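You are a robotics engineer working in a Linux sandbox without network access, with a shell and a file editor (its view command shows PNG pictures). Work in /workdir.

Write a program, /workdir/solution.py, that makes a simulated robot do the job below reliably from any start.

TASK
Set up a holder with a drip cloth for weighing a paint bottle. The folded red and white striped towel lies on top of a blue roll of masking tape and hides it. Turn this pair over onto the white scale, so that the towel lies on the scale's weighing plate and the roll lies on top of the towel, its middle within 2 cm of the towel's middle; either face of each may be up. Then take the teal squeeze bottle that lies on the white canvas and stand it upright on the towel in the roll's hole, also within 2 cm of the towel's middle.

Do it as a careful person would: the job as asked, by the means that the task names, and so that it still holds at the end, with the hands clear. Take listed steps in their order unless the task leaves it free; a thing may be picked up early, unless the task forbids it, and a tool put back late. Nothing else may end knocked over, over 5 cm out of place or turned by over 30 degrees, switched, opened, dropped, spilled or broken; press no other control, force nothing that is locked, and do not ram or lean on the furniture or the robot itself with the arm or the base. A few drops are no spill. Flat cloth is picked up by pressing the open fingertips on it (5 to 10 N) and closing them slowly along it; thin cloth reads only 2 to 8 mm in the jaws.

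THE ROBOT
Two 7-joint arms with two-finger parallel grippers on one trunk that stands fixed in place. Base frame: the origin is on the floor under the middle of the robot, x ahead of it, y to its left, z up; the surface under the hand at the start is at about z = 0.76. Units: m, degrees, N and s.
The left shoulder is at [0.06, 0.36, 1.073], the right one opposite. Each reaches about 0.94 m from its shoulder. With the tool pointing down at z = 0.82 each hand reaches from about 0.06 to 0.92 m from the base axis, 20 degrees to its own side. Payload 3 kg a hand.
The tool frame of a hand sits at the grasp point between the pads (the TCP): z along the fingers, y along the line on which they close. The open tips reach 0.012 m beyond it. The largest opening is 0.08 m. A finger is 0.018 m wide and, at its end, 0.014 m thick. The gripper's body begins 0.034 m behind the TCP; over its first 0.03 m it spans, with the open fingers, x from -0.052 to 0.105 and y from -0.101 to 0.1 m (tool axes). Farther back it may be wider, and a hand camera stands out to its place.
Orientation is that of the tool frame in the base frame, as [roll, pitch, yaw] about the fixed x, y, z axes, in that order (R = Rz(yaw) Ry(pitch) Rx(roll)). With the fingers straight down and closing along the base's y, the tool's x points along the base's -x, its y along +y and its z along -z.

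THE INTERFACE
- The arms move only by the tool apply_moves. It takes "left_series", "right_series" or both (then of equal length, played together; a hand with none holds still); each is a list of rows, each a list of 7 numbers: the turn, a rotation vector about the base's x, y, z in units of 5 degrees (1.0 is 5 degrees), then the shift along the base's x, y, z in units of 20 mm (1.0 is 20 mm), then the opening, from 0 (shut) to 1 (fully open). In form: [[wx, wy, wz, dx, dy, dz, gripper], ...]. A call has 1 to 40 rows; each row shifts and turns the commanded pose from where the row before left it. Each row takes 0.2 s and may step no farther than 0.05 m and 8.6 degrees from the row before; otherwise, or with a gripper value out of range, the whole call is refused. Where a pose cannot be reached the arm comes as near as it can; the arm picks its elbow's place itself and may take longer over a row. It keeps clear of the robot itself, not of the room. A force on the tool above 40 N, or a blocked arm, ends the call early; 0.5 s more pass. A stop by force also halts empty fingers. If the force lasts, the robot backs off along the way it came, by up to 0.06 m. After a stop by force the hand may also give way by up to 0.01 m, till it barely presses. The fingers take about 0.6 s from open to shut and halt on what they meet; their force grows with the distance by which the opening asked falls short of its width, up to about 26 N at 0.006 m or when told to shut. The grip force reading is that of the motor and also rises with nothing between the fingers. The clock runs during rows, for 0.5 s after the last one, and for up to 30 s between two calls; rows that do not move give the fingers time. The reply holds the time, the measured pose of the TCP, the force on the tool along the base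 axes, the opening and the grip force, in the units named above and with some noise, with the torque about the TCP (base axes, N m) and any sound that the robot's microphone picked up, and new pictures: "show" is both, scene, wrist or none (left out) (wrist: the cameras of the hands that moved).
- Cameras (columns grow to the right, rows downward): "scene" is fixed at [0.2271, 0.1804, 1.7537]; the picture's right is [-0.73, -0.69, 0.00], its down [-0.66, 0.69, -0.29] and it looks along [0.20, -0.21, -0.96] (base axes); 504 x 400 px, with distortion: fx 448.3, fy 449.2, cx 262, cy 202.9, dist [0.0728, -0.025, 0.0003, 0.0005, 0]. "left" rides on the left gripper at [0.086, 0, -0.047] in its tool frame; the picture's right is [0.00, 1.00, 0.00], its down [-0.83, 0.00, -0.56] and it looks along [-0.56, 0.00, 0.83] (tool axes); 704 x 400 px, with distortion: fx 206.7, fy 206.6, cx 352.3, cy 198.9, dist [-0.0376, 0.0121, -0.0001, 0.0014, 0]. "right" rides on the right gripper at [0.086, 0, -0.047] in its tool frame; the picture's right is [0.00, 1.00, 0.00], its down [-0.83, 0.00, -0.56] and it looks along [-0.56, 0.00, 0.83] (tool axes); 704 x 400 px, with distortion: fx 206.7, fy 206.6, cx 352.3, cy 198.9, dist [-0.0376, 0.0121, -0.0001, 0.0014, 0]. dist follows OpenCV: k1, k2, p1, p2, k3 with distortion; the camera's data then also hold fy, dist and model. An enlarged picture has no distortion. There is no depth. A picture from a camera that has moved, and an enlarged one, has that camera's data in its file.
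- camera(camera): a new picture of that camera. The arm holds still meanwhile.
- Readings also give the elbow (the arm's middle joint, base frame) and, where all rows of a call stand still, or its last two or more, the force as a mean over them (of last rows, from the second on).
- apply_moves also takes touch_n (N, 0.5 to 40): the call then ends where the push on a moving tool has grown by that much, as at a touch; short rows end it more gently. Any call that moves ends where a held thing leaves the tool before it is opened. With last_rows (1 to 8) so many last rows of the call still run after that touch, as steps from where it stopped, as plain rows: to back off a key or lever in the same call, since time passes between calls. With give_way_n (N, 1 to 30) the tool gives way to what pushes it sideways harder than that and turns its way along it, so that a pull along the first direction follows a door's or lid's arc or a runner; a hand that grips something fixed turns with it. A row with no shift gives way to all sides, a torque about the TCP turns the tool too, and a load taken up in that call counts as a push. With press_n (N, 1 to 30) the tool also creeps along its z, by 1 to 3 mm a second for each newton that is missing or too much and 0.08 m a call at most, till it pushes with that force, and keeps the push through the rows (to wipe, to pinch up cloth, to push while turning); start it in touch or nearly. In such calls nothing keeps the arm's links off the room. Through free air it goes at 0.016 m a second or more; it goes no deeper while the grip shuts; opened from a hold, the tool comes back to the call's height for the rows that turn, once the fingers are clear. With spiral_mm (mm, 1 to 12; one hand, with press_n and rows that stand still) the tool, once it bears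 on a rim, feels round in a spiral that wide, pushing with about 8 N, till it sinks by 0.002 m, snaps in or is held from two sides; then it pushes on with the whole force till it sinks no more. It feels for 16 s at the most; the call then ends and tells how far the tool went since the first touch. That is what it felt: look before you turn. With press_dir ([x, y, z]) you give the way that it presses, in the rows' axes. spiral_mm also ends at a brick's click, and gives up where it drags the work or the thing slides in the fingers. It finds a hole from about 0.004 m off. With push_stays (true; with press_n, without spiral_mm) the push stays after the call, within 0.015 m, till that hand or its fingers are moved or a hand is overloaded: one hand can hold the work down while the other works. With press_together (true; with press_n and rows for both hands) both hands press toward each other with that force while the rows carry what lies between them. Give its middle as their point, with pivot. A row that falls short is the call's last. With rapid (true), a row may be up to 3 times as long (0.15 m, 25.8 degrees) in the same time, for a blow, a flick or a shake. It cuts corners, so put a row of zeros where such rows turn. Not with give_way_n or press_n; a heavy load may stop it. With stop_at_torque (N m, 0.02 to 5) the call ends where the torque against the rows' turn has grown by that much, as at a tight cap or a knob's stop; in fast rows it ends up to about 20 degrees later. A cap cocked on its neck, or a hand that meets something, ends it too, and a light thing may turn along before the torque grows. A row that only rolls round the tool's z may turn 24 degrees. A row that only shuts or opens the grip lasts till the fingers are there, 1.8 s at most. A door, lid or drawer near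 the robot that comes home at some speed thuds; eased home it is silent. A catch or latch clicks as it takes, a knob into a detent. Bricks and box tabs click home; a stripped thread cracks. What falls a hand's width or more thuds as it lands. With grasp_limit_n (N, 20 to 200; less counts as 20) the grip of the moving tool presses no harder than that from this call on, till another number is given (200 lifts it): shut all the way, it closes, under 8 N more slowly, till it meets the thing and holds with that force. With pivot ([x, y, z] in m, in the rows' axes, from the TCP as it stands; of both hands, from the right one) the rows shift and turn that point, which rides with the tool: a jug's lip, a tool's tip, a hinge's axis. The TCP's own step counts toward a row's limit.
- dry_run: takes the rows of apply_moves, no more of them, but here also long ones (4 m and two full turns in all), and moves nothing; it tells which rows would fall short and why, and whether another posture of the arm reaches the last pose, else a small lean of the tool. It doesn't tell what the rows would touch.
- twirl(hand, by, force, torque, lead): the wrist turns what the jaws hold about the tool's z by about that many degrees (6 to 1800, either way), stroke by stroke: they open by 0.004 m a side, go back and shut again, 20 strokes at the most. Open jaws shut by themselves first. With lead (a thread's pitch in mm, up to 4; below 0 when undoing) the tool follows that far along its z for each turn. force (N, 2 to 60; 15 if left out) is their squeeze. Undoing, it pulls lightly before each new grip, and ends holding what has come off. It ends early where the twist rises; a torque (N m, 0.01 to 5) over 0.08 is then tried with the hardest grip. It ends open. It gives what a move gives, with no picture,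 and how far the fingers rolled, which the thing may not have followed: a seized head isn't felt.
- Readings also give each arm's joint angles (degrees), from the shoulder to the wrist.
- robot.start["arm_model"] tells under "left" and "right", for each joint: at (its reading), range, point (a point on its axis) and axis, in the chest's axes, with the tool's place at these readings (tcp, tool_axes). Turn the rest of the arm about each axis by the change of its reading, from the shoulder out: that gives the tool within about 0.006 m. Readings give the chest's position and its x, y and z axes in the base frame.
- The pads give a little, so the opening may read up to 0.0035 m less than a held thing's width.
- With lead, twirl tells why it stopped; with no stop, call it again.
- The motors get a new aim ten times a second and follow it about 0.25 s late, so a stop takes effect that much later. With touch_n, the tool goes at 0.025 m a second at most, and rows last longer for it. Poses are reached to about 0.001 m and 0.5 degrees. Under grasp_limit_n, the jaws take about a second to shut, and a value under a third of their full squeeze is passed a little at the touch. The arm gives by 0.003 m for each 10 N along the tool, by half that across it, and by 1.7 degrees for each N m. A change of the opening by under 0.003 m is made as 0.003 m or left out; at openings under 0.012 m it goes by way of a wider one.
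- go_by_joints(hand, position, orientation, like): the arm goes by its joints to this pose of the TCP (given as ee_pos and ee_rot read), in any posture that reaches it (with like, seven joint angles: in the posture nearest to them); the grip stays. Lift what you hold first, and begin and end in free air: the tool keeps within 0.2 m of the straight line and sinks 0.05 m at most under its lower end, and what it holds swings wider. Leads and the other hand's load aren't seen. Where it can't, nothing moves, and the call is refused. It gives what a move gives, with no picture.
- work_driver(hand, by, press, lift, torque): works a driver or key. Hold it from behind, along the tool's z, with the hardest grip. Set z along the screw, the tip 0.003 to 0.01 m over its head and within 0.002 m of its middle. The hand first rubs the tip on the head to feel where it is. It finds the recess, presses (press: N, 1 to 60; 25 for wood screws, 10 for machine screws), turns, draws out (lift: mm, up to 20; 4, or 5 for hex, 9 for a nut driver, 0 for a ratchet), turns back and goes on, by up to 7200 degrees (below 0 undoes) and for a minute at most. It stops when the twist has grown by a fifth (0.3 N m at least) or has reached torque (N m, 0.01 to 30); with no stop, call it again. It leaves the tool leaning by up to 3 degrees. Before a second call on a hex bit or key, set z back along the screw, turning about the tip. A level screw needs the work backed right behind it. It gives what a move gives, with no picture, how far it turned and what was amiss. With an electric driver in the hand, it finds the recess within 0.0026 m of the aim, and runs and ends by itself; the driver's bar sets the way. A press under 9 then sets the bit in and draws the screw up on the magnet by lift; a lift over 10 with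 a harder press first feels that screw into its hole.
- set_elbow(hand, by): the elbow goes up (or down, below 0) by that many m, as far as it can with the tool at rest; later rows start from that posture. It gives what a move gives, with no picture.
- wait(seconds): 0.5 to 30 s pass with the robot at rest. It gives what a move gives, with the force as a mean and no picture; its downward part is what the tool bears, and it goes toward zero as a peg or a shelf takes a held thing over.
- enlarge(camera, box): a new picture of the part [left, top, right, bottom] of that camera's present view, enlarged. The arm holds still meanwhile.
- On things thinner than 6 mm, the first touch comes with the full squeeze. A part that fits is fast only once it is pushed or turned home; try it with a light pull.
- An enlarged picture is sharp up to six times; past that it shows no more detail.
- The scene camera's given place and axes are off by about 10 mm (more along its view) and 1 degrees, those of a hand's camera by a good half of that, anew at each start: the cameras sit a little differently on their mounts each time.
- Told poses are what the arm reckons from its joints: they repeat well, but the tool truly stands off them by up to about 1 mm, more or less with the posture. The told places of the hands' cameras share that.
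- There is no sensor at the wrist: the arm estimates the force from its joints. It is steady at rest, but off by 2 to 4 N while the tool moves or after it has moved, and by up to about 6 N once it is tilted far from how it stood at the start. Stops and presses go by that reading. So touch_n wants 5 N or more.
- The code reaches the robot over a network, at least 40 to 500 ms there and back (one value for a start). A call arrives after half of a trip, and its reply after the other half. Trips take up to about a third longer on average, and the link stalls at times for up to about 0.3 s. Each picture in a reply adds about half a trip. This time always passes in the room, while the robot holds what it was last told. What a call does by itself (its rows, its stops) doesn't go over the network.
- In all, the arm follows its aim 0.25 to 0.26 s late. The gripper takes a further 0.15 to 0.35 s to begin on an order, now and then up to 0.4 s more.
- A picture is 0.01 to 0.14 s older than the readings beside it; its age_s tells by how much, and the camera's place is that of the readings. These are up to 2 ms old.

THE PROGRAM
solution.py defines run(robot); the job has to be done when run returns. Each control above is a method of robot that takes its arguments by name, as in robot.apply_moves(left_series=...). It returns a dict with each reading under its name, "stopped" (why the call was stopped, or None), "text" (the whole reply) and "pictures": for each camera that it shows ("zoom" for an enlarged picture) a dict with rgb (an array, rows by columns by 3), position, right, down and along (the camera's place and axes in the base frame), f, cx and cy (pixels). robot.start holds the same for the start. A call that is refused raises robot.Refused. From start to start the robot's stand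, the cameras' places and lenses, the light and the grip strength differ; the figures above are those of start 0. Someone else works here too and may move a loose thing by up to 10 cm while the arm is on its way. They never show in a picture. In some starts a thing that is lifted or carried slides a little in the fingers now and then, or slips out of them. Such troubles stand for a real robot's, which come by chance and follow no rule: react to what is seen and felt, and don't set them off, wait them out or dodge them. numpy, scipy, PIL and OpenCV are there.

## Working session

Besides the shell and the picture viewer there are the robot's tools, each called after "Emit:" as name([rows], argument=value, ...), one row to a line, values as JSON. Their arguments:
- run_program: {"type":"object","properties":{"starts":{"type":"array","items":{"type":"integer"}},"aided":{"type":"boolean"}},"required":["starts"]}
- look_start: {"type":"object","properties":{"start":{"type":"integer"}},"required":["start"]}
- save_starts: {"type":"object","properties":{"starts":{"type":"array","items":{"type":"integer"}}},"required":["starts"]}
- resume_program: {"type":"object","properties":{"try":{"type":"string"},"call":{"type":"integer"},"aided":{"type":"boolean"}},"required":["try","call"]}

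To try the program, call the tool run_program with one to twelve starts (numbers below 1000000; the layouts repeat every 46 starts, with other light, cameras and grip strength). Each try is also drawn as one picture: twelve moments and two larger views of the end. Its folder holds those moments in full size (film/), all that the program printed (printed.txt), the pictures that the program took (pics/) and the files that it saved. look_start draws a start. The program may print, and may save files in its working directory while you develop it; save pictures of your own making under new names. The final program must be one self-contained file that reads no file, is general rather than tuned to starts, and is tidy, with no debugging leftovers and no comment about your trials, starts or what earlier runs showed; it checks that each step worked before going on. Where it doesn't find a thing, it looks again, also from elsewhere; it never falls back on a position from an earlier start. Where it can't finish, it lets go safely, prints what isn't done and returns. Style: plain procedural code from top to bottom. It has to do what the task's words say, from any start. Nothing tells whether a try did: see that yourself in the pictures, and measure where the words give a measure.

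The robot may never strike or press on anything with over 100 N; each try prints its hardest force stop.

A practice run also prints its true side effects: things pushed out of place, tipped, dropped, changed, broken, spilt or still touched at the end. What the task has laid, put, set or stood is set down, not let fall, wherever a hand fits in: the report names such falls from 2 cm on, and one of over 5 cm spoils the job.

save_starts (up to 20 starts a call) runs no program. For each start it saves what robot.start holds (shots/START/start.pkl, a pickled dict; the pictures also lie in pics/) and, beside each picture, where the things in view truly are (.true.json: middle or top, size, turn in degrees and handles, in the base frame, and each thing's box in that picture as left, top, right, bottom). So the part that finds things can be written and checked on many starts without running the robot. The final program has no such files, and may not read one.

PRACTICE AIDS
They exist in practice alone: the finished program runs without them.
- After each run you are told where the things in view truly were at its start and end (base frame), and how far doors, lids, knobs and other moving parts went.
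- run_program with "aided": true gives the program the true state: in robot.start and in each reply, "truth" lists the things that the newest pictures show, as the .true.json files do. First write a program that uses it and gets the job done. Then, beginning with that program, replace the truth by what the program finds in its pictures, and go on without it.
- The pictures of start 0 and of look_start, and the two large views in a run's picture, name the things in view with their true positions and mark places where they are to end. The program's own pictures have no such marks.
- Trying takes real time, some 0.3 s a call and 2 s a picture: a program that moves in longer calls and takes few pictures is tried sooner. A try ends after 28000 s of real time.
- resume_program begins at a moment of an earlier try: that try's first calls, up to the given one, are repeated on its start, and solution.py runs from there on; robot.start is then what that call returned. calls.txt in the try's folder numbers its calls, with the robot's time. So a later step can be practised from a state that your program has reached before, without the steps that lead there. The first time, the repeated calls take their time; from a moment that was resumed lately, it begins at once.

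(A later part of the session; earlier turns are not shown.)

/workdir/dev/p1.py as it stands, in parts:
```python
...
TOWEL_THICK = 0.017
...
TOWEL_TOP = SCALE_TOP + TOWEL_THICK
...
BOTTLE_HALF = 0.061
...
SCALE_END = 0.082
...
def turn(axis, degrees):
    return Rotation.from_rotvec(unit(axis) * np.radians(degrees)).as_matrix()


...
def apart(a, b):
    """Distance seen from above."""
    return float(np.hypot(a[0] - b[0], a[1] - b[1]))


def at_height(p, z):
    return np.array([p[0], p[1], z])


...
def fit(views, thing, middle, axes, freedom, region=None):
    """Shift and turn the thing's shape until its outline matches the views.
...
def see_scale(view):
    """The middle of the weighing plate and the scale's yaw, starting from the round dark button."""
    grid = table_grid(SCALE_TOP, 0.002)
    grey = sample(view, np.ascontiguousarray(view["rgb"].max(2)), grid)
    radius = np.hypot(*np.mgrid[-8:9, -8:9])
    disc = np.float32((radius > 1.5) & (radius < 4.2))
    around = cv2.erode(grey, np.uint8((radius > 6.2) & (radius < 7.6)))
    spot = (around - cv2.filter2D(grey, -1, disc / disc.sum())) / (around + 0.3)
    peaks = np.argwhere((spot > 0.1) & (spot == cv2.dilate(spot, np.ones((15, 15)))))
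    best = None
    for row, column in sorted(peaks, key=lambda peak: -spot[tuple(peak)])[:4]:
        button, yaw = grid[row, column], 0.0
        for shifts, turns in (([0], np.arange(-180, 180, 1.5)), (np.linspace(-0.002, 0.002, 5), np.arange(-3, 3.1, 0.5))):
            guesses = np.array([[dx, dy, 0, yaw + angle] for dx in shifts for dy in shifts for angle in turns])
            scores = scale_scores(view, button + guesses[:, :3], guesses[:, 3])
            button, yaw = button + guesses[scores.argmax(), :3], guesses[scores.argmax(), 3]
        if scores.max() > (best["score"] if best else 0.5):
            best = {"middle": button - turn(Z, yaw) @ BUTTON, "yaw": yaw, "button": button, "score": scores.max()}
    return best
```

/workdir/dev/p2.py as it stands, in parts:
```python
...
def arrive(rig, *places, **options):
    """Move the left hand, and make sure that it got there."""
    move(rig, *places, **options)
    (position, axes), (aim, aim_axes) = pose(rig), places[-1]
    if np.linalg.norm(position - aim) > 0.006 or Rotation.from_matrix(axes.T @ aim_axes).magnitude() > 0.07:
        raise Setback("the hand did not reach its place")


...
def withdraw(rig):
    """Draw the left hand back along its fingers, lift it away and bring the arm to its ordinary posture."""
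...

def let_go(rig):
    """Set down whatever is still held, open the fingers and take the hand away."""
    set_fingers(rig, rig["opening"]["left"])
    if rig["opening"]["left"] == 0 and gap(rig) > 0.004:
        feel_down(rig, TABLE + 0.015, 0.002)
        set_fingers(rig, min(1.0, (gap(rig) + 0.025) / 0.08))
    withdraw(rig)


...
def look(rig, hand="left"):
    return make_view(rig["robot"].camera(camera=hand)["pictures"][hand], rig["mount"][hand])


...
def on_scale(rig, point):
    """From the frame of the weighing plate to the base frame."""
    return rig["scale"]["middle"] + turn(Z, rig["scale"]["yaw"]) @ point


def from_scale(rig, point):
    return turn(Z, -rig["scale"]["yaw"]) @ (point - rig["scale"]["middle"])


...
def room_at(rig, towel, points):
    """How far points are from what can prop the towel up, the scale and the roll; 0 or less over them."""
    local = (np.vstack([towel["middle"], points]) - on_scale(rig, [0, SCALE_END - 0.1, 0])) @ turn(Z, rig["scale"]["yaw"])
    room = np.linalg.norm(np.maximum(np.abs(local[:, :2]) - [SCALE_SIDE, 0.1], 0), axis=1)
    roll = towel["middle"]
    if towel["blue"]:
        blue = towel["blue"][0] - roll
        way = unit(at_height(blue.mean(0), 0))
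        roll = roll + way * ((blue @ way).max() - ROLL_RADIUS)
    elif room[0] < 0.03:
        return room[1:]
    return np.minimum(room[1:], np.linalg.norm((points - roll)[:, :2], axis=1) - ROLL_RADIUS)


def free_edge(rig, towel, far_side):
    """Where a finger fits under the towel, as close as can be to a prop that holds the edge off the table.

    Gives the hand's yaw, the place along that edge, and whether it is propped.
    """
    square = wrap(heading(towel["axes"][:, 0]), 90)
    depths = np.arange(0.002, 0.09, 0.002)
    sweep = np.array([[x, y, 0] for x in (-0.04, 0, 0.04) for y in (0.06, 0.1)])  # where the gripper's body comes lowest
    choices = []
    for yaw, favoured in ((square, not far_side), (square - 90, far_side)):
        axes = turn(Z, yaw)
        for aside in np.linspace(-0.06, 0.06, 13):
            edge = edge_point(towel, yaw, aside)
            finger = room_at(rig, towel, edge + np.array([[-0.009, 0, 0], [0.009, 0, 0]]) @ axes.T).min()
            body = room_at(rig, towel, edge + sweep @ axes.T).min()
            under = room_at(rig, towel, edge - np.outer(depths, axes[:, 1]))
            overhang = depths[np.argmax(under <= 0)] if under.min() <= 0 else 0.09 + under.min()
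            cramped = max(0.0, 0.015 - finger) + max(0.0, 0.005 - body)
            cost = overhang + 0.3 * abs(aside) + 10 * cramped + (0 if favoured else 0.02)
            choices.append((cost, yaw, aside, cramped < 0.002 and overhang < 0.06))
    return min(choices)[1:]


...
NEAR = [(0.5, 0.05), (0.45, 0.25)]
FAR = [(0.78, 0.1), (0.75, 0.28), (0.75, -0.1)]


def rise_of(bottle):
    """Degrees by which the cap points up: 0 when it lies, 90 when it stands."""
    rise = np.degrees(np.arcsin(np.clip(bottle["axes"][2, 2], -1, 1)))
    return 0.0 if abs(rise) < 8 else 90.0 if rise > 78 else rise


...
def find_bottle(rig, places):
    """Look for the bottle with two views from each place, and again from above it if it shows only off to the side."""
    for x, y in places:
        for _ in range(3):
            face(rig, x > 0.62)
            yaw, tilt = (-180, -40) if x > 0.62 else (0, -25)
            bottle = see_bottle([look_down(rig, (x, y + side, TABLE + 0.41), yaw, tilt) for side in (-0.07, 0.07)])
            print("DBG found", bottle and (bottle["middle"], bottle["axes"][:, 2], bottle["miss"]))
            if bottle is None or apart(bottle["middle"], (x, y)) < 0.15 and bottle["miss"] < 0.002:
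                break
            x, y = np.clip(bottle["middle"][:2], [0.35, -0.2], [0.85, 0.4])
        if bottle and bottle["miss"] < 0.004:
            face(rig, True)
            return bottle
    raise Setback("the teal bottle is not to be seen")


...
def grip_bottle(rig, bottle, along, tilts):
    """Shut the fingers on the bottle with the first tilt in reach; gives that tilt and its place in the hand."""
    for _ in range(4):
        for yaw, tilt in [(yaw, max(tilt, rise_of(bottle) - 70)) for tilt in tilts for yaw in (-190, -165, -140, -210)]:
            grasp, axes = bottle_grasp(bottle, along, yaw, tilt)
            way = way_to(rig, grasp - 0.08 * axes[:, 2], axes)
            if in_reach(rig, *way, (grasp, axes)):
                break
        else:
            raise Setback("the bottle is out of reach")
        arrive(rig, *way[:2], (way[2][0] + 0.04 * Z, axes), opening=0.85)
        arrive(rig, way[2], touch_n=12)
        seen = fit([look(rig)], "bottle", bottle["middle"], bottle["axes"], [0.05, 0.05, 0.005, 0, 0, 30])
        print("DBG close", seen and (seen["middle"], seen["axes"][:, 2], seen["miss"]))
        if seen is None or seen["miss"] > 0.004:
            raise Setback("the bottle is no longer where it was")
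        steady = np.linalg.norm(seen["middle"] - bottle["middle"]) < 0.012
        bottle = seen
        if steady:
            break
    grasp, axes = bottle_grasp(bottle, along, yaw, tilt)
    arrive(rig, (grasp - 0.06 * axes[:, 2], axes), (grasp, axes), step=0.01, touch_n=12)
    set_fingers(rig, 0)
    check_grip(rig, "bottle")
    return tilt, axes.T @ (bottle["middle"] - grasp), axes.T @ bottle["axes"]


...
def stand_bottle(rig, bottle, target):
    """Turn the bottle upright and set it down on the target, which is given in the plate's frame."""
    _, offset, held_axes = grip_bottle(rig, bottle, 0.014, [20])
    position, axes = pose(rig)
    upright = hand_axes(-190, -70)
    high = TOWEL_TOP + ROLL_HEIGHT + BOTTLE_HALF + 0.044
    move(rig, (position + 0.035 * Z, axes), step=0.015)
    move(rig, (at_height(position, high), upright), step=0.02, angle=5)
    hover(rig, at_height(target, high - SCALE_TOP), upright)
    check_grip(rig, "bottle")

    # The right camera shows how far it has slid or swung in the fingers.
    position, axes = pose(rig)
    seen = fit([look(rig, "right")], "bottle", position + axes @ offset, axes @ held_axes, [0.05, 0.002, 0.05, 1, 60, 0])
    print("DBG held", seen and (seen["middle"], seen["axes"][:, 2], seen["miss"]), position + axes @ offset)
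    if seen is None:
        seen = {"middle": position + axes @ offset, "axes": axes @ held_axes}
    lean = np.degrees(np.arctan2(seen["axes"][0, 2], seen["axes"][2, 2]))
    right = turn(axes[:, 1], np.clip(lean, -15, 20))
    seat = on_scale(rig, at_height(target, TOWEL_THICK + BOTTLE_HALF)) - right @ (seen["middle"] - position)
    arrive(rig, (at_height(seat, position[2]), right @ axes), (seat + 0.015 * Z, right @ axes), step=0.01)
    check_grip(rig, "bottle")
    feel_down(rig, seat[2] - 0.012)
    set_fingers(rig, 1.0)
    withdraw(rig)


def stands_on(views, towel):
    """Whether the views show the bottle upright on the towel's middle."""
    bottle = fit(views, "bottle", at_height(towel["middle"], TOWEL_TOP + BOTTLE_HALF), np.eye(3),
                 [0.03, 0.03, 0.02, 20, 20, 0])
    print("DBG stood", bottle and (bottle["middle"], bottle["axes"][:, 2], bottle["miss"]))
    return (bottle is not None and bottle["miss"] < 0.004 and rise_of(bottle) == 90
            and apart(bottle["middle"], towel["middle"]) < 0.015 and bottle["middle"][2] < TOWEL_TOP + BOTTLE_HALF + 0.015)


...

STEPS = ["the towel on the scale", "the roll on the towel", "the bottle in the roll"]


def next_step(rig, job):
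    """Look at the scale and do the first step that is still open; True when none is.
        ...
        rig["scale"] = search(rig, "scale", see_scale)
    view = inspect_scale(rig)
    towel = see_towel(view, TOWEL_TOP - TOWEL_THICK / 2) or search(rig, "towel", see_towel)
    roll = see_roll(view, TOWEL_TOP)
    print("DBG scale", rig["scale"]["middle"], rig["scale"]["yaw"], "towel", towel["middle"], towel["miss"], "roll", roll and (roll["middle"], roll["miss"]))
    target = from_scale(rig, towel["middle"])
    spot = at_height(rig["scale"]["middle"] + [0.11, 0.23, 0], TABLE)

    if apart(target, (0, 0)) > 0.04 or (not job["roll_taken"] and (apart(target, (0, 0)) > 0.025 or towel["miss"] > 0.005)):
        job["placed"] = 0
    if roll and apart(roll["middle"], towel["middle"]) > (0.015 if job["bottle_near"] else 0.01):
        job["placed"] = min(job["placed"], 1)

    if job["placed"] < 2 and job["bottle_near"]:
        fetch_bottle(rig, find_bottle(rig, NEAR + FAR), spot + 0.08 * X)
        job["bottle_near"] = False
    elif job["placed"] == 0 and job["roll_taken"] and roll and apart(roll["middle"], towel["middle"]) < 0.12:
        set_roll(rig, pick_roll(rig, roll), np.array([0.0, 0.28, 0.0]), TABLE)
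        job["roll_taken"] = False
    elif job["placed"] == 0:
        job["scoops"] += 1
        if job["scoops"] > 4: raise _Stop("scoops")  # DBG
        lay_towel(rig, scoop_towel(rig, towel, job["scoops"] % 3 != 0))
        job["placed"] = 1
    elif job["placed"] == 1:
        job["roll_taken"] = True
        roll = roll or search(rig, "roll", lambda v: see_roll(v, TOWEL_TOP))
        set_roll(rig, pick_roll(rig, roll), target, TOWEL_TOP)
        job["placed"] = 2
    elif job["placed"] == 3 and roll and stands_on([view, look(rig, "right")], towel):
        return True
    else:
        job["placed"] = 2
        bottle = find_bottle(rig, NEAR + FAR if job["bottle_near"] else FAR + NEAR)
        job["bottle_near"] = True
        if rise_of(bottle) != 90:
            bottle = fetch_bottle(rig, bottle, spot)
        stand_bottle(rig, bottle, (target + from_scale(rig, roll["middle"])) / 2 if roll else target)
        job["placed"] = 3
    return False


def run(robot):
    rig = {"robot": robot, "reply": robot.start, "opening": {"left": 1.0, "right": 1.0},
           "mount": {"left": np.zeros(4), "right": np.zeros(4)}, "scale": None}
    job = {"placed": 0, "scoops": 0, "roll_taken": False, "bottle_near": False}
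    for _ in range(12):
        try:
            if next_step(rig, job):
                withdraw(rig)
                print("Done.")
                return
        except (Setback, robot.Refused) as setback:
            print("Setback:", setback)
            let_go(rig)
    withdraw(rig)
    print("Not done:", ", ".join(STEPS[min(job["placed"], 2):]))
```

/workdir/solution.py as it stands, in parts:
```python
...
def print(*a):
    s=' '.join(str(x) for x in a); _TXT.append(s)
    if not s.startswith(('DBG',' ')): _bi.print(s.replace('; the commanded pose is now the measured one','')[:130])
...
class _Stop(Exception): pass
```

View /workdir/m.png

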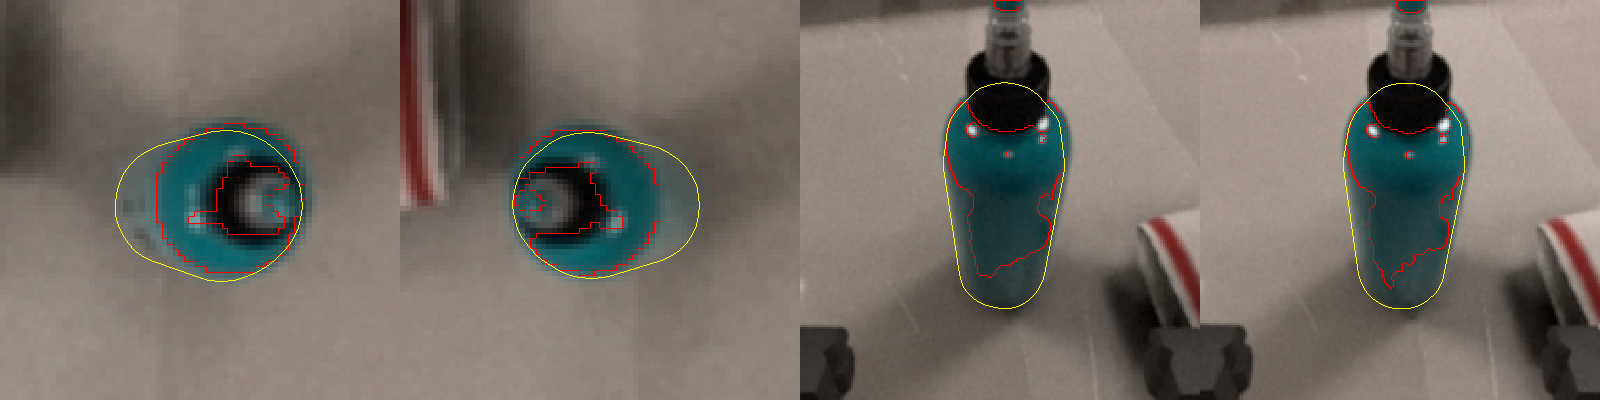

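```bash
cd /workdir/dev; grep -h "DBG stood" ../runs/03[0-9]*/log.txt | awk '{print substr($NF,1,6)}' | sort | tr '\n' ' '; python3 - <<'E'
s=open('p2.py').read()
def rep(a,b):
    global s
    assert s.count(a)==1,a
    s=s.replace(a,b)
rep("""            if bottle is None or apart(bottle["middle"], (x, y)) < 0.15 and bottle["miss"] < 0.002:
""","""            if bottle is None or apart(bottle["middle"], (x, y)) < (0.15 if bottle["miss"] < 0.002 else 0.04):
""")
rep("""        if bottle and bottle["miss"] < 0.004:
""","""        if bottle and bottle["miss"] < BOTTLE_MISS:
""")
rep("""        if seen is None or seen["miss"] > 0.004:
""","""        if seen is None or seen["miss"] > BOTTLE_MISS:
""")
rep("""FAR = [(0.78, 0.1), (0.75, 0.28), (0.75, -0.1)]
""","""FAR = [(0.78, 0.1), (0.75, 0.28), (0.75, -0.1)]
BOTTLE_MISS = 0.006  # the glossy wall loses its colour at a grazing angle, so an outline may be this far off
""")
rep("""    return (bottle is not None and bottle["miss"] < 0.004 and rise_of(bottle) == 90
            and apart(bottle["middle"], towel["middle"]) < 0.015 and bottle["middle"][2] < TOWEL_TOP + BOTTLE_HALF + 0.015)
""","""    return (bottle is not None and bottle["miss"] < BOTTLE_MISS and rise_of(bottle) == 90
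            and apart(bottle["middle"], towel["middle"]) < 0.015
            and bottle["middle"][2] < TOWEL_TOP + BOTTLE_HALF + 0.015)
""")
rep("""    if apart(target, (0, 0)) > 0.04 or (not job["roll_taken"] and (apart(target, (0, 0)) > 0.025 or towel["miss"] > 0.005)):
        job["placed"] = 0
    if roll and apart(roll["middle"], towel["middle"]) > (0.015 if job["bottle_near"] else 0.01):
""","""    off_plate = np.hypot(*target[:2])
    if off_plate > 0.04 or not job["roll_taken"] and (off_plate > 0.025 or towel["miss"] > 0.005):
        job["placed"] = 0
    if roll is None or apart(roll["middle"], towel["middle"]) > (0.015 if job["bottle_near"] else 0.01):
""")
rep("""        if job["scoops"] > 4: raise _Stop("scoops")  # DBG
""","")
rep("""    elif job["placed"] == 3 and roll and stands_on(""","""    elif job["placed"] == 3 and stands_on(""")
rep("""(target + from_scale(rig, roll["middle"])) / 2 if roll else target)""","""(target + from_scale(rig, roll["middle"])) / 2)""")
rep("""    for _ in range(12):
        try:
""","""    for _ in range(MOST_ROUNDS):
        try:
""")
rep("""            let_go(rig)
    withdraw(rig)
""","""            let_go(rig)
        if job["placed"] == 0 and job["scoops"] >= MOST_SCOOPS:
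            break
    withdraw(rig)
""")
rep("""STEPS = ["the towel on the scale", "the roll on the towel", "the bottle in the roll"]
""","""STEPS = ["the towel on the scale", "the roll on the towel", "the bottle in the roll"]
MOST_ROUNDS = 20
MOST_SCOOPS = 6
""")
open('p2.py','w').write(s)
E
cat > fin.sh <<'E'
#!/bin/bash
cd /workdir/dev; cat p1.py p2.py | grep -v 'DBG' > ../solution.py; python3 -m py_compile ../solution.py && echo ok
awk 'length>120{print FILENAME": "FNR": "length}' ../solution.py; python3 -m pyflakes ../solution.py 2>/dev/null
E
chmod +x fin.sh; echo; ./fin.sh
```

```text
0.0019 0.0021 0.0023 0.0023 0.0024 0.0024 0.0024 0.0025 0.0026 
ok
../solution.py: 292: 122
../solution.py: 561: 122
../solution.py: 580: 121
../solution.py: 636: 121
../solution.py: 797: 121
```

```bash
cd /workdir/dev; python3 - <<'E'
def edit(f,pairs):
    s=open(f).read()
    for a,b in pairs:
        assert s.count(a)==1,a
        s=s.replace(a,b)
    open(f,'w').write(s)
edit('p1.py',[("""    best = None
    for row, column""","""    coarse, fine = ([0], np.arange(-180, 180, 1.5)), (np.linspace(-0.002, 0.002, 5), np.arange(-3, 3.1, 0.5))
    best = None
    for row, column"""),
("""in (([0], np.arange(-180, 180, 1.5)), (np.linspace(-0.002, 0.002, 5), np.arange(-3, 3.1, 0.5))):""","in (coarse, fine):")])
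edit('p2.py',[("""    local = (np.vstack([towel["middle"], points]) - on_scale(rig, [0, SCALE_END - 0.1, 0])) @ turn(Z, rig["scale"]["yaw"])
""","""    local = np.array([from_scale(rig, point) for point in (towel["middle"], *points)]) - [0, SCALE_END - 0.1, 0]
"""),
("""  # where the gripper's body comes lowest""","""  # under the gripper's lowest corner"""),
("""    \"\"\"Carry the towel over edge first, touch its hanging end down on the plate, and draw the held edge back and down.\"\"\"""",
 """    \"\"\"Carry the towel over edge first, touch its hanging end down on the plate, and draw the held edge back.\"\"\""""),
("""    seen = fit([look(rig, "right")], "bottle", position + axes @ offset, axes @ held_axes, [0.05, 0.002, 0.05, 1, 60, 0])
    print("DBG held", seen and (seen["middle"], seen["axes"][:, 2], seen["miss"]), position + axes @ offset)
    if seen is None:
        seen = {"middle": position + axes @ offset, "axes": axes @ held_axes}
""","""    gripped = {"middle": position + axes @ offset, "axes": axes @ held_axes}
    freedom = [0.05, 0.002, 0.05, 1, 60, 0]
    seen = fit([look(rig, "right")], "bottle", gripped["middle"], gripped["axes"], freedom) or gripped
    print("DBG held", seen, gripped["middle"])
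"""),
("""    right = turn(axes[:, 1], np.clip(lean, -15, 20))
    seat = on_scale(rig, at_height(target, TOWEL_THICK + BOTTLE_HALF)) - right @ (seen["middle"] - position)
    arrive(rig, (at_height(seat, position[2]), right @ axes), (seat + 0.015 * Z, right @ axes), step=0.01)
""","""    righting = turn(axes[:, 1], np.clip(lean, -15, 20))
    seat = on_scale(rig, at_height(target, TOWEL_THICK + BOTTLE_HALF)) - righting @ (seen["middle"] - position)
    arrive(rig, (at_height(seat, position[2]), righting @ axes), (seat + 0.015 * Z, righting @ axes), step=0.01)
""")])
E
./fin.sh; cp ../solution.py final_v1.py; grep -n "print" ../solution.py
```

```text
ok
884:                print("Done.")
887:            print("Setback:", setback)
892:    print("Not done:", ", ".join(STEPS[min(job["placed"], 2):]))
```

Emit:
run_program(starts=[40,41,42,43,44,45,46,47,48,49])

```text
start 40: the program ran to its end; ended at 170 s after 81 calls; force stops 0; side effects: none; picture: runs/040_start40/film.png
truly, at the start (base frame, m): folded tea towel middle [0.4, 0.15, 0.793], turned -90.0 degrees; white paint scale pan top [0.415, -0.102, 0.778], turned 0.0 degrees; teal paint bottle middle [0.824, 0.092, 0.87], turned -91.0 degrees; white paint scale tare button middle [0.463, -0.199, 0.779], slid to -0.0 (shut 0.0, open 0.002); white paint scale middle [0.415, -0.12, 0.769], turned 0.0 degrees; dark blue paint bottle middle [0.826, -0.091, 0.87], turned -92.0 degrees; stand cup middle [0.788, 0.423, 0.786], turned -80.0 degrees; green paint bottle middle [0.823, -0.041, 0.87], turned -91.0 degrees; cream paint bottle middle [0.824, 0.003, 0.87], turned -91.0 degrees; dark blue paint bottle cap middle [0.883, -0.092, 0.87], turned -92.0 degrees; green paint bottle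 cap middle [0.88, -0.042, 0.87], turned -91.0 degrees; dark blue paint bottle nozzle middle [0.901, -0.093, 0.87], turned to 0.0 degrees (shut 0.0, open 180.0); green paint bottle nozzle middle [0.898, -0.043, 0.87], turned to 0.0 degrees (shut 0.0, open 180.0); cream paint bottle cap middle [0.881, 0.002, 0.87], turned -91.0 degrees; teal paint bottle cap middle [0.881, 0.091, 0.87], turned -91.0 degrees; teal paint bottle nozzle middle [0.899, 0.09, 0.87], turned to 0.0 degrees (shut 0.0, open 180.0)
truly, at the end (base frame, m): folded tea towel middle [0.42, -0.101, 0.786], turned -91.0 degrees; masking tape middle [0.42, -0.101, 0.807], turned -94.0 degrees; teal paint bottle middle [0.42, -0.102, 0.855], turned -100.0 degrees; teal paint bottle nozzle middle [0.42, -0.102, 0.931], turned to 0.0 degrees (shut 0.0, open 180.0); teal paint bottle cap middle [0.42, -0.102, 0.912], turned -100.0 degrees; white paint scale tare button middle [0.463, -0.199, 0.779], slid to -0.0 (shut 0.0, open 0.002); white paint scale middle [0.415, -0.12, 0.769], turned 0.0 degrees; paint cup middle [0.71, -0.575, 0.816], turned -70.0 degrees
truly, parts that move: white paint scale tare button slides from 0 (shut) to 2 (open) mm: -0 at the start, -0 to -0 on the way, -0 at the end; dark blue paint bottle nozzle turns from 0 (shut) to 180 (open) degrees: 0 at the start, 0 to 0 on the way, 0 at the end; green paint bottle nozzle turns from 0 (shut) to 180 (open) degrees: 0 at the start, 0 to 0 on the way, 0 at the end; teal paint bottle nozzle turns from 0 (shut) to 180 (open) degrees: 0 at the start, 0 to 0 on the way, 0 at the end; cream paint bottle nozzle turns from 0 (shut) to 180 (open) degrees: 0 at the start, 0 to 0 on the way, 0 at the end
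Done.

start 41: the program ran to its end; ended at 202 s after 81 calls; force stops 0; side effects: none; picture: runs/040_start41/film.png
truly, at the start (base frame, m): folded tea towel middle [0.4, 0.1, 0.793], turned -90.0 degrees; white paint scale pan top [0.415, -0.152, 0.778], turned 0.0 degrees; teal paint bottle middle [0.824, 0.042, 0.87], turned -91.0 degrees; dark blue paint bottle middle [0.826, -0.141, 0.87], turned -92.0 degrees; green paint bottle middle [0.823, -0.091, 0.87], turned -91.0 degrees; cream paint bottle middle [0.824, -0.047, 0.87], turned -91.0 degrees; dark blue paint bottle cap middle [0.883, -0.142, 0.87], turned -92.0 degrees; green paint bottle cap middle [0.88, -0.092, 0.87], turned -91.0 degrees; dark blue paint bottle nozzle middle [0.901, -0.143, 0.87], turned to 0.0 degrees (shut 0.0, open 180.0); green paint bottle nozzle middle [0.898, -0.093, 0.87], turned to 0.0 degrees (shut 0.0, open 180.0); cream paint bottle cap middle [0.881, -0.048, 0.87], turned -91.0 degrees; cream paint bottle nozzle middle [0.899, -0.048, 0.87], turned to 0.0 degrees (shut 0.0, open 180.0); canvas middle [0.9, -0.05, 0.83], turned -90.0 degrees; stand cup middle [0.788, 0.373, 0.786], turned -80.0 degrees; teal paint bottle cap middle [0.881, 0.041, 0.87], turned -91.0 degrees; white paint scale tare button middle [0.463, -0.249, 0.779], slid to -0.0 (shut 0.0, open 0.002)
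truly, at the end (base frame, m): folded tea towel middle [0.414, -0.15, 0.786], turned -91.0 degrees; masking tape middle [0.414, -0.15, 0.807], turned -92.0 degrees; teal paint bottle middle [0.415, -0.152, 0.855], turned -100.0 degrees; teal paint bottle nozzle middle [0.415, -0.152, 0.931], turned to 0.0 degrees (shut 0.0, open 180.0); teal paint bottle cap middle [0.415, -0.152, 0.912], turned -100.0 degrees; white paint scale tare button middle [0.463, -0.249, 0.779], slid to -0.0 (shut 0.0, open 0.002); white paint scale middle [0.415, -0.17, 0.769], turned 0.0 degrees; paint cup middle [0.71, -0.625, 0.816], turned -70.0 degrees; stand cup middle [0.787, -0.475, 0.786], turned -10.0 degrees
truly, parts that move: dark blue paint bottle nozzle turns from 0 (shut) to 180 (open) degrees: 0 at the start, 0 to 0 on the way, 0 at the end; green paint bottle nozzle turns from 0 (shut) to 180 (open) degrees: 0 at the start, 0 to 0 on the way, 0 at the end; cream paint bottle nozzle turns from 0 (shut) to 180 (open) degrees: 0 at the start, 0 to 0 on the way, 0 at the end; white paint scale tare button slides from 0 (shut) to 2 (open) mm: -0 at the start, -0 to -0 on the way, -0 at the end; teal paint bottle nozzle turns from 0 (shut) to 180 (open) degrees: 0 at the start, 0 to 0 on the way, 0 at the end
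Done.

start 42: the program ran to its end; ended at 172 s after 81 calls; force stops 0; side effects: none; picture: runs/040_start42/film.png
truly, at the start (base frame, m): folded tea towel middle [0.4, 0.15, 0.793], turned -90.0 degrees; white paint scale pan top [0.415, -0.102, 0.778], turned 0.0 degrees; teal paint bottle middle [0.824, 0.092, 0.87], turned -91.0 degrees; white paint scale middle [0.415, -0.12, 0.769], turned 0.0 degrees; white paint scale tare button middle [0.464, -0.199, 0.779], slid to -0.0 (shut 0.0, open 0.002); dark blue paint bottle middle [0.826, -0.09, 0.87], turned -92.0 degrees; green paint bottle middle [0.823, -0.041, 0.87], turned -91.0 degrees; cream paint bottle middle [0.824, 0.003, 0.87], turned -91.0 degrees; green paint bottle cap middle [0.88, -0.042, 0.87], turned -91.0 degrees; dark blue paint bottle cap middle [0.883, -0.092, 0.87], turned -92.0 degrees; cream paint bottle cap middle [0.881, 0.002, 0.87], turned -91.0 degrees; green paint bottle nozzle middle [0.898, -0.042, 0.87], turned to 0.0 degrees (shut 0.0, open 180.0); dark blue paint bottle nozzle middle [0.901, -0.093, 0.87], turned to 0.0 degrees (shut 0.0, open 180.0); stand cup middle [0.787, 0.423, 0.786], turned -80.0 degrees; cream paint bottle nozzle middle [0.9, 0.002, 0.87], turned to 0.0 degrees (shut 0.0, open 180.0); teal paint bottle cap middle [0.881, 0.091, 0.87], turned -91.0 degrees
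truly, at the end (base frame, m): folded tea towel middle [0.419, -0.102, 0.786], turned -91.0 degrees; white paint scale pan top [0.415, -0.102, 0.778], turned 0.0 degrees; masking tape middle [0.419, -0.105, 0.807], turned -93.0 degrees; teal paint bottle middle [0.42, -0.105, 0.855], turned -100.0 degrees; teal paint bottle nozzle middle [0.42, -0.105, 0.931], turned to 0.0 degrees (shut 0.0, open 180.0); teal paint bottle cap middle [0.42, -0.105, 0.912], turned -100.0 degrees; white paint scale tare button middle [0.464, -0.199, 0.779], slid to -0.0 (shut 0.0, open 0.002); white paint scale middle [0.415, -0.12, 0.769], turned 0.0 degrees; paint cup middle [0.71, -0.575, 0.816], turned -70.0 degrees; stand cup middle [0.788, -0.425, 0.786], turned -10.0 degrees
truly, parts that move: white paint scale tare button slides from 0 (shut) to 2 (open) mm: -0 at the start, -0 to -0 on the way, -0 at the end; green paint bottle nozzle turns from 0 (shut) to 180 (open) degrees: 0 at the start, 0 to 0 on the way, 0 at the end; dark blue paint bottle nozzle turns from 0 (shut) to 180 (open) degrees: 0 at the start, 0 to 0 on the way, 0 at the end; cream paint bottle nozzle turns from 0 (shut) to 180 (open) degrees: 0 at the start, 0 to 0 on the way, 0 at the end; teal paint bottle nozzle turns from 0 (shut) to 180 (open) degrees: 0 at the start, 0 to 0 on the way, 0 at the end
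Done.

start 43: the program ran to its end; ended at 179 s after 81 calls; force stops 0; side effects: none; picture: runs/040_start43/film.png
truly, at the start (base frame, m): folded tea towel middle [0.4, 0.15, 0.793], turned -90.0 degrees; white paint scale pan top [0.415, -0.102, 0.778], turned 0.0 degrees; teal paint bottle middle [0.824, 0.092, 0.87], turned -91.0 degrees; white paint scale tare button middle [0.464, -0.199, 0.779], slid to -0.0 (shut 0.0, open 0.002); dark blue paint bottle middle [0.826, -0.09, 0.87], turned -92.0 degrees; green paint bottle middle [0.823, -0.041, 0.87], turned -91.0 degrees; white paint scale middle [0.415, -0.12, 0.769], turned 0.0 degrees; cream paint bottle middle [0.824, 0.003, 0.87], turned -91.0 degrees; dark blue paint bottle cap middle [0.883, -0.092, 0.87], turned -92.0 degrees; green paint bottle cap middle [0.88, -0.042, 0.87], turned -91.0 degrees; dark blue paint bottle nozzle middle [0.901, -0.093, 0.87], turned to 0.0 degrees (shut 0.0, open 180.0); cream paint bottle cap middle [0.881, 0.002, 0.87], turned -91.0 degrees; stand cup middle [0.787, 0.423, 0.786], turned -80.0 degrees; canvas middle [0.9, 0.0, 0.83], turned -90.0 degrees; teal paint bottle cap middle [0.881, 0.091, 0.87], turned -91.0 degrees; stand cup middle [0.788, -0.425, 0.786], turned -10.0 degrees
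truly, at the end (base frame, m): folded tea towel middle [0.415, -0.1, 0.786], turned -92.0 degrees; masking tape middle [0.415, -0.099, 0.807], turned -94.0 degrees; teal paint bottle middle [0.415, -0.1, 0.855], turned -100.0 degrees; teal paint bottle nozzle middle [0.415, -0.1, 0.931], turned to 0.0 degrees (shut 0.0, open 180.0); teal paint bottle cap middle [0.415, -0.1, 0.912], turned -100.0 degrees; white paint scale tare button middle [0.464, -0.199, 0.779], slid to -0.0 (shut 0.0, open 0.002); white paint scale middle [0.415, -0.12, 0.769], turned 0.0 degrees; paint cup middle [0.71, -0.575, 0.816], turned -70.0 degrees; stand cup middle [0.788, -0.425, 0.786], turned -10.0 degrees
truly, parts that move: white paint scale tare button slides from 0 (shut) to 2 (open) mm: -0 at the start, -0 to -0 on the way, -0 at the end; dark blue paint bottle nozzle turns from 0 (shut) to 180 (open) degrees: 0 at the start, 0 to 0 on the way, 0 at the end; cream paint bottle nozzle turns from 0 (shut) to 180 (open) degrees: 0 at the start, 0 to 0 on the way, 0 at the end; teal paint bottle nozzle turns from 0 (shut) to 180 (open) degrees: 0 at the start, 0 to 0 on the way, 0 at the end; green paint bottle nozzle turns from 0 (shut) to 180 (open) degrees: 0 at the start, 0 to 0 on the way, 0 at the end
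Done.

start 44: the program ran to its end; ended at 185 s after 81 calls; force stops 0; side effects: none; picture: runs/040_start44/film.png
truly, at the start (base frame, m): folded tea towel middle [0.4, 0.15, 0.793], turned -90.0 degrees; white paint scale pan top [0.415, -0.102, 0.778], turned 0.0 degrees; teal paint bottle middle [0.824, 0.092, 0.87], turned -91.0 degrees; white paint scale tare button middle [0.464, -0.199, 0.779], slid to -0.0 (shut 0.0, open 0.002); white paint scale middle [0.415, -0.12, 0.769], turned 0.0 degrees; dark blue paint bottle middle [0.826, -0.09, 0.87], turned -92.0 degrees; green paint bottle middle [0.823, -0.041, 0.87], turned -91.0 degrees; cream paint bottle middle [0.824, 0.003, 0.87], turned -91.0 degrees; dark blue paint bottle cap middle [0.883, -0.092, 0.87], turned -92.0 degrees; green paint bottle cap middle [0.88, -0.042, 0.87], turned -91.0 degrees; dark blue paint bottle nozzle middle [0.901, -0.093, 0.87], turned to 0.0 degrees (shut 0.0, open 180.0); cream paint bottle cap middle [0.881, 0.002, 0.87], turned -91.0 degrees; green paint bottle nozzle middle [0.898, -0.042, 0.87], turned to 0.0 degrees (shut 0.0, open 180.0); cream paint bottle nozzle middle [0.9, 0.002, 0.87], turned to 0.0 degrees (shut 0.0, open 180.0); canvas middle [0.9, 0.0, 0.83], turned -90.0 degrees; teal paint bottle cap middle [0.881, 0.091, 0.87], turned -91.0 degrees
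truly, at the end (base frame, m): folded tea towel middle [0.414, -0.104, 0.786], turned -91.0 degrees; masking tape middle [0.412, -0.104, 0.807], turned -95.0 degrees; teal paint bottle middle [0.409, -0.105, 0.855], turned -100.0 degrees; teal paint bottle nozzle middle [0.409, -0.105, 0.931], turned to 0.0 degrees (shut 0.0, open 180.0); teal paint bottle cap middle [0.409, -0.105, 0.912], turned -100.0 degrees; white paint scale tare button middle [0.464, -0.199, 0.779], slid to -0.0 (shut 0.0, open 0.002); white paint scale middle [0.415, -0.12, 0.769], turned 0.0 degrees; paint cup middle [0.71, -0.575, 0.816], turned -70.0 degrees; stand cup middle [0.788, -0.425, 0.786], turned -10.0 degrees
truly, parts that move: white paint scale tare button slides from 0 (shut) to 2 (open) mm: -0 at the start, -0 to -0 on the way, -0 at the end; dark blue paint bottle nozzle turns from 0 (shut) to 180 (open) degrees: 0 at the start, 0 to 0 on the way, 0 at the end; green paint bottle nozzle turns from 0 (shut) to 180 (open) degrees: 0 at the start, 0 to 0 on the way, 0 at the end; cream paint bottle nozzle turns from 0 (shut) to 180 (open) degrees: 0 at the start, 0 to 0 on the way, 0 at the end; teal paint bottle nozzle turns from 0 (shut) to 180 (open) degrees: 0 at the start, 0 to 0 on the way, 0 at the end
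Done.

start 45: the program ran to its end; ended at 187 s after 81 calls; force stops 0; side effects: none; picture: runs/040_start45/film.png
truly, at the start (base frame, m): folded tea towel middle [0.4, 0.15, 0.793], turned -90.0 degrees; white paint scale pan top [0.415, -0.102, 0.778], turned 0.0 degrees; teal paint bottle middle [0.824, 0.092, 0.87], turned -91.0 degrees; white paint scale middle [0.415, -0.12, 0.769], turned 0.0 degrees; white paint scale tare button middle [0.463, -0.199, 0.779], slid to -0.0 (shut 0.0, open 0.002); stand cup middle [0.788, 0.423, 0.786], turned -80.0 degrees
truly, at the end (base frame, m): folded tea towel middle [0.413, -0.099, 0.786], turned -90.0 degrees; masking tape middle [0.412, -0.099, 0.807], turned -94.0 degrees; teal paint bottle middle [0.411, -0.101, 0.855], turned -100.0 degrees; teal paint bottle nozzle middle [0.411, -0.101, 0.931], turned to 0.0 degrees (shut 0.0, open 180.0); teal paint bottle cap middle [0.411, -0.101, 0.912], turned -100.0 degrees; white paint scale tare button middle [0.463, -0.199, 0.779], slid to -0.0 (shut 0.0, open 0.002); white paint scale middle [0.415, -0.12, 0.769], turned 0.0 degrees; paint cup middle [0.71, -0.575, 0.816], turned -70.0 degrees
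truly, parts that move: white paint scale tare button slides from 0 (shut) to 2 (open) mm: -0 at the start, -0 to -0 on the way, -0 at the end; teal paint bottle nozzle turns from 0 (shut) to 180 (open) degrees: 0 at the start, 0 to 0 on the way, 0 at the end; green paint bottle nozzle turns from 0 (shut) to 180 (open) degrees: 0 at the start, 0 to 0 on the way, 0 at the end; dark blue paint bottle nozzle turns from 0 (shut) to 180 (open) degrees: 0 at the start, 0 to 0 on the way, 0 at the end; cream paint bottle nozzle turns from 0 (shut) to 180 (open) degrees: 0 at the start, 0 to 0 on the way, 0 at the end
Done.

start 46: the program ran to its end; ended at 193 s after 81 calls; force stops 0; side effects: none; picture: runs/040_start46/film.png
truly, at the start (base frame, m): folded tea towel middle [0.35, 0.15, 0.793], turned -90.0 degrees; white paint scale pan top [0.365, -0.102, 0.778], turned 0.0 degrees; teal paint bottle middle [0.774, 0.092, 0.87], turned -91.0 degrees; dark blue paint bottle middle [0.776, -0.09, 0.87], turned -92.0 degrees; green paint bottle middle [0.773, -0.041, 0.87], turned -91.0 degrees; cream paint bottle middle [0.774, 0.003, 0.87], turned -91.0 degrees; dark blue paint bottle cap middle [0.833, -0.092, 0.87], turned -92.0 degrees; dark blue paint bottle nozzle middle [0.851, -0.093, 0.87], turned to 0.0 degrees (shut 0.0, open 180.0); green paint bottle cap middle [0.83, -0.042, 0.87], turned -91.0 degrees; white paint scale tare button middle [0.414, -0.199, 0.779], slid to -0.0 (shut 0.0, open 0.002); green paint bottle nozzle middle [0.848, -0.042, 0.87], turned to 0.0 degrees (shut 0.0, open 180.0); cream paint bottle cap middle [0.831, 0.002, 0.87], turned -91.0 degrees; cream paint bottle nozzle middle [0.85, 0.002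, 0.87], turned to 0.0 degrees (shut 0.0, open 180.0); white paint scale middle [0.365, -0.12, 0.769], turned 0.0 degrees; canvas middle [0.85, 0.0, 0.83], turned -90.0 degrees; stand cup middle [0.737, 0.423, 0.786], turned -80.0 degrees
truly, at the end (base frame, m): folded tea towel middle [0.36, -0.099, 0.786], turned -90.0 degrees; masking tape middle [0.359, -0.097, 0.807], turned -91.0 degrees; teal paint bottle middle [0.357, -0.096, 0.855], turned -100.0 degrees; teal paint bottle nozzle middle [0.357, -0.096, 0.931], turned to 0.0 degrees (shut 0.0, open 180.0); white paint scale tare button middle [0.414, -0.199, 0.779], slid to -0.0 (shut 0.0, open 0.002); teal paint bottle cap middle [0.357, -0.096, 0.912], turned -100.0 degrees; white paint scale middle [0.365, -0.12, 0.769], turned 0.0 degrees; paint cup middle [0.66, -0.575, 0.816], turned -70.0 degrees; cream paint bottle middle [0.774, 0.003, 0.87], turned -91.0 degrees; stand cup middle [0.738, -0.425, 0.786], turned -10.0 degrees; green paint bottle middle [0.773, -0.041, 0.87], turned -91.0 degrees
truly, parts that move: dark blue paint bottle nozzle turns from 0 (shut) to 180 (open) degrees: 0 at the start, 0 to 0 on the way, 0 at the end; white paint scale tare button slides from 0 (shut) to 2 (open) mm: -0 at the start, -0 to -0 on the way, -0 at the end; green paint bottle nozzle turns from 0 (shut) to 180 (open) degrees: 0 at the start, 0 to 0 on the way, 0 at the end; cream paint bottle nozzle turns from 0 (shut) to 180 (open) degrees: 0 at the start, 0 to 0 on the way, 0 at the end; teal paint bottle nozzle turns from 0 (shut) to 180 (open) degrees: 0 at the start, 0 to 0 on the way, 0 at the end
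Done.

start 47: the program ran to its end; ended at 175 s after 80 calls; force stops 0; side effects: none; picture: runs/040_start47/film.png
truly, at the start (base frame, m): folded tea towel middle [0.4, 0.2, 0.793], turned -90.0 degrees; white paint scale pan top [0.415, -0.052, 0.778], turned 0.0 degrees; teal paint bottle middle [0.824, 0.142, 0.87], turned -91.0 degrees; white paint scale middle [0.415, -0.07, 0.769], turned 0.0 degrees; white paint scale tare button middle [0.463, -0.149, 0.779], slid to -0.0 (shut 0.0, open 0.002); green paint bottle middle [0.823, 0.009, 0.87], turned -91.0 degrees; dark blue paint bottle middle [0.826, -0.041, 0.87], turned -92.0 degrees; cream paint bottle middle [0.824, 0.053, 0.87], turned -91.0 degrees; green paint bottle cap middle [0.88, 0.008, 0.87], turned -91.0 degrees; dark blue paint bottle cap middle [0.883, -0.042, 0.87], turned -92.0 degrees; cream paint bottle cap middle [0.881, 0.052, 0.87], turned -91.0 degrees; green paint bottle nozzle middle [0.898, 0.007, 0.87], turned to 0.0 degrees (shut 0.0, open 180.0); dark blue paint bottle nozzle middle [0.901, -0.043, 0.87], turned to 0.0 degrees (shut 0.0, open 180.0)
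truly, at the end (base frame, m): folded tea towel middle [0.415, -0.055, 0.786], turned -91.0 degrees; masking tape middle [0.413, -0.058, 0.807], turned -95.0 degrees; teal paint bottle middle [0.411, -0.059, 0.855], turned -100.0 degrees; teal paint bottle nozzle middle [0.411, -0.059, 0.931], turned to 0.0 degrees (shut 0.0, open 180.0); teal paint bottle cap middle [0.411, -0.059, 0.912], turned -100.0 degrees; white paint scale tare button middle [0.464, -0.149, 0.779], slid to -0.0 (shut 0.0, open 0.002); white paint scale middle [0.415, -0.07, 0.769], turned 0.0 degrees; paint cup middle [0.71, -0.525, 0.816], turned -70.0 degrees; cream paint bottle middle [0.824, 0.053, 0.87], turned -91.0 degrees
truly, parts that move: white paint scale tare button slides from 0 (shut) to 2 (open) mm: -0 at the start, -0 to -0 on the way, -0 at the end; green paint bottle nozzle turns from 0 (shut) to 180 (open) degrees: 0 at the start, 0 to 0 on the way, 0 at the end; dark blue paint bottle nozzle turns from 0 (shut) to 180 (open) degrees: 0 at the start, 0 to 0 on the way, 0 at the end; cream paint bottle nozzle turns from 0 (shut) to 180 (open) degrees: 0 at the start, 0 to 0 on the way, 0 at the end; teal paint bottle nozzle turns from 0 (shut) to 180 (open) degrees: 0 at the start, 0 to 0 on the way, 0 at the end
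Done.

start 48: the program ran to its end; ended at 176 s after 81 calls; force stops 0; side effects: none; picture: runs/040_start48/film.png
truly, at the start (base frame, m): folded tea towel middle [0.45, 0.15, 0.793], turned -90.0 degrees; white paint scale pan top [0.465, -0.102, 0.778], turned 0.0 degrees; teal paint bottle middle [0.874, 0.092, 0.87], turned -91.0 degrees; white paint scale tare button middle [0.514, -0.199, 0.779], slid to -0.0 (shut 0.0, open 0.002); white paint scale middle [0.465, -0.12, 0.769], turned 0.0 degrees; dark blue paint bottle middle [0.876, -0.09, 0.87], turned -92.0 degrees; green paint bottle middle [0.873, -0.041, 0.87], turned -91.0 degrees; cream paint bottle middle [0.874, 0.003, 0.87], turned -91.0 degrees; dark blue paint bottle cap middle [0.933, -0.092, 0.87], turned -92.0 degrees; green paint bottle cap middle [0.93, -0.042, 0.87], turned -91.0 degrees; dark blue paint bottle nozzle middle [0.951, -0.093, 0.87], turned to 0.0 degrees (shut 0.0, open 180.0); green paint bottle nozzle middle [0.948, -0.042, 0.87], turned to 0.0 degrees (shut 0.0, open 180.0); cream paint bottle cap middle [0.931, 0.002, 0.87], turned -91.0 degrees; cream paint bottle nozzle middle [0.95, 0.002, 0.87], turned to 0.0 degrees (shut 0.0, open 180.0)
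truly, at the end (base frame, m): folded tea towel middle [0.461, -0.104, 0.786], turned -89.0 degrees; masking tape middle [0.461, -0.107, 0.807], turned -90.0 degrees; teal paint bottle middle [0.458, -0.107, 0.855], turned -100.0 degrees; teal paint bottle nozzle middle [0.458, -0.107, 0.931], turned to 0.0 degrees (shut 0.0, open 180.0); teal paint bottle cap middle [0.458, -0.107, 0.912], turned -100.0 degrees; white paint scale tare button middle [0.514, -0.199, 0.779], slid to -0.0 (shut 0.0, open 0.002); white paint scale middle [0.465, -0.12, 0.769], turned 0.0 degrees; paint cup middle [0.76, -0.575, 0.816], turned -70.0 degrees; stand cup middle [0.838, -0.425, 0.786], turned -10.0 degrees
truly, parts that move: white paint scale tare button slides from 0 (shut) to 2 (open) mm: -0 at the start, -0 to -0 on the way, -0 at the end; dark blue paint bottle nozzle turns from 0 (shut) to 180 (open) degrees: 0 at the start, 0 to 0 on the way, 0 at the end; green paint bottle nozzle turns from 0 (shut) to 180 (open) degrees: 0 at the start, 0 to 0 on the way, 0 at the end; cream paint bottle nozzle turns from 0 (shut) to 180 (open) degrees: 0 at the start, 0 to 0 on the way, 0 at the end; teal paint bottle nozzle turns from 0 (shut) to 180 (open) degrees: 0 at the start, 0 to 0 on the way, 0 at the end
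Done.

start 49: the program ran to its end; ended at 177 s after 81 calls; force stops 0; side effects: none; picture: runs/040_start49/film.png
truly, at the start (base frame, m): folded tea towel middle [0.4, 0.1, 0.793], turned -90.0 degrees; white paint scale pan top [0.415, -0.152, 0.778], turned 0.0 degrees; teal paint bottle middle [0.824, 0.042, 0.87], turned -91.0 degrees; white paint scale middle [0.415, -0.17, 0.769], turned 0.0 degrees; white paint scale tare button middle [0.464, -0.249, 0.779], slid to -0.0 (shut 0.0, open 0.002); green paint bottle middle [0.823, -0.091, 0.87], turned -91.0 degrees; dark blue paint bottle middle [0.826, -0.14, 0.87], turned -92.0 degrees; cream paint bottle middle [0.824, -0.047, 0.87], turned -91.0 degrees; green paint bottle cap middle [0.88, -0.092, 0.87], turned -91.0 degrees; dark blue paint bottle cap middle [0.883, -0.142, 0.87], turned -92.0 degrees; cream paint bottle cap middle [0.881, -0.048, 0.87], turned -91.0 degrees; green paint bottle nozzle middle [0.898, -0.092, 0.87], turned to 0.0 degrees (shut 0.0, open 180.0); dark blue paint bottle nozzle middle [0.901, -0.143, 0.87], turned to 0.0 degrees (shut 0.0, open 180.0); cream paint bottle nozzle middle [0.9, -0.048, 0.87], turned to 0.0 degrees (shut 0.0, open 180.0); teal paint bottle cap middle [0.881, 0.041, 0.87], turned -91.0 degrees; stand cup middle [0.787, 0.373, 0.786], turned -80.0 degrees
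truly, at the end (base frame, m): folded tea towel middle [0.416, -0.149, 0.786], turned -91.0 degrees; masking tape middle [0.414, -0.15, 0.807], turned -93.0 degrees; teal paint bottle middle [0.414, -0.151, 0.855], turned -100.0 degrees; teal paint bottle nozzle middle [0.414, -0.151, 0.931], turned to 0.0 degrees (shut 0.0, open 180.0); teal paint bottle cap middle [0.414, -0.151, 0.912], turned -100.0 degrees; white paint scale tare button middle [0.464, -0.249, 0.779], slid to -0.0 (shut 0.0, open 0.002); white paint scale middle [0.415, -0.17, 0.769], turned 0.0 degrees; paint cup middle [0.71, -0.625, 0.816], turned -70.0 degrees
truly, parts that move: white paint scale tare button slides from 0 (shut) to 2 (open) mm: -0 at the start, -0 to -0 on the way, -0 at the end; green paint bottle nozzle turns from 0 (shut) to 180 (open) degrees: 0 at the start, 0 to 0 on the way, 0 at the end; dark blue paint bottle nozzle turns from 0 (shut) to 180 (open) degrees: 0 at the start, 0 to 0 on the way, 0 at the end; cream paint bottle nozzle turns from 0 (shut) to 180 (open) degrees: 0 at the start, 0 to 0 on the way, 0 at the end; teal paint bottle nozzle turns from 0 (shut) to 180 (open) degrees: 0 at the start, 0 to 0 on the way, 0 at the end
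Done.
```

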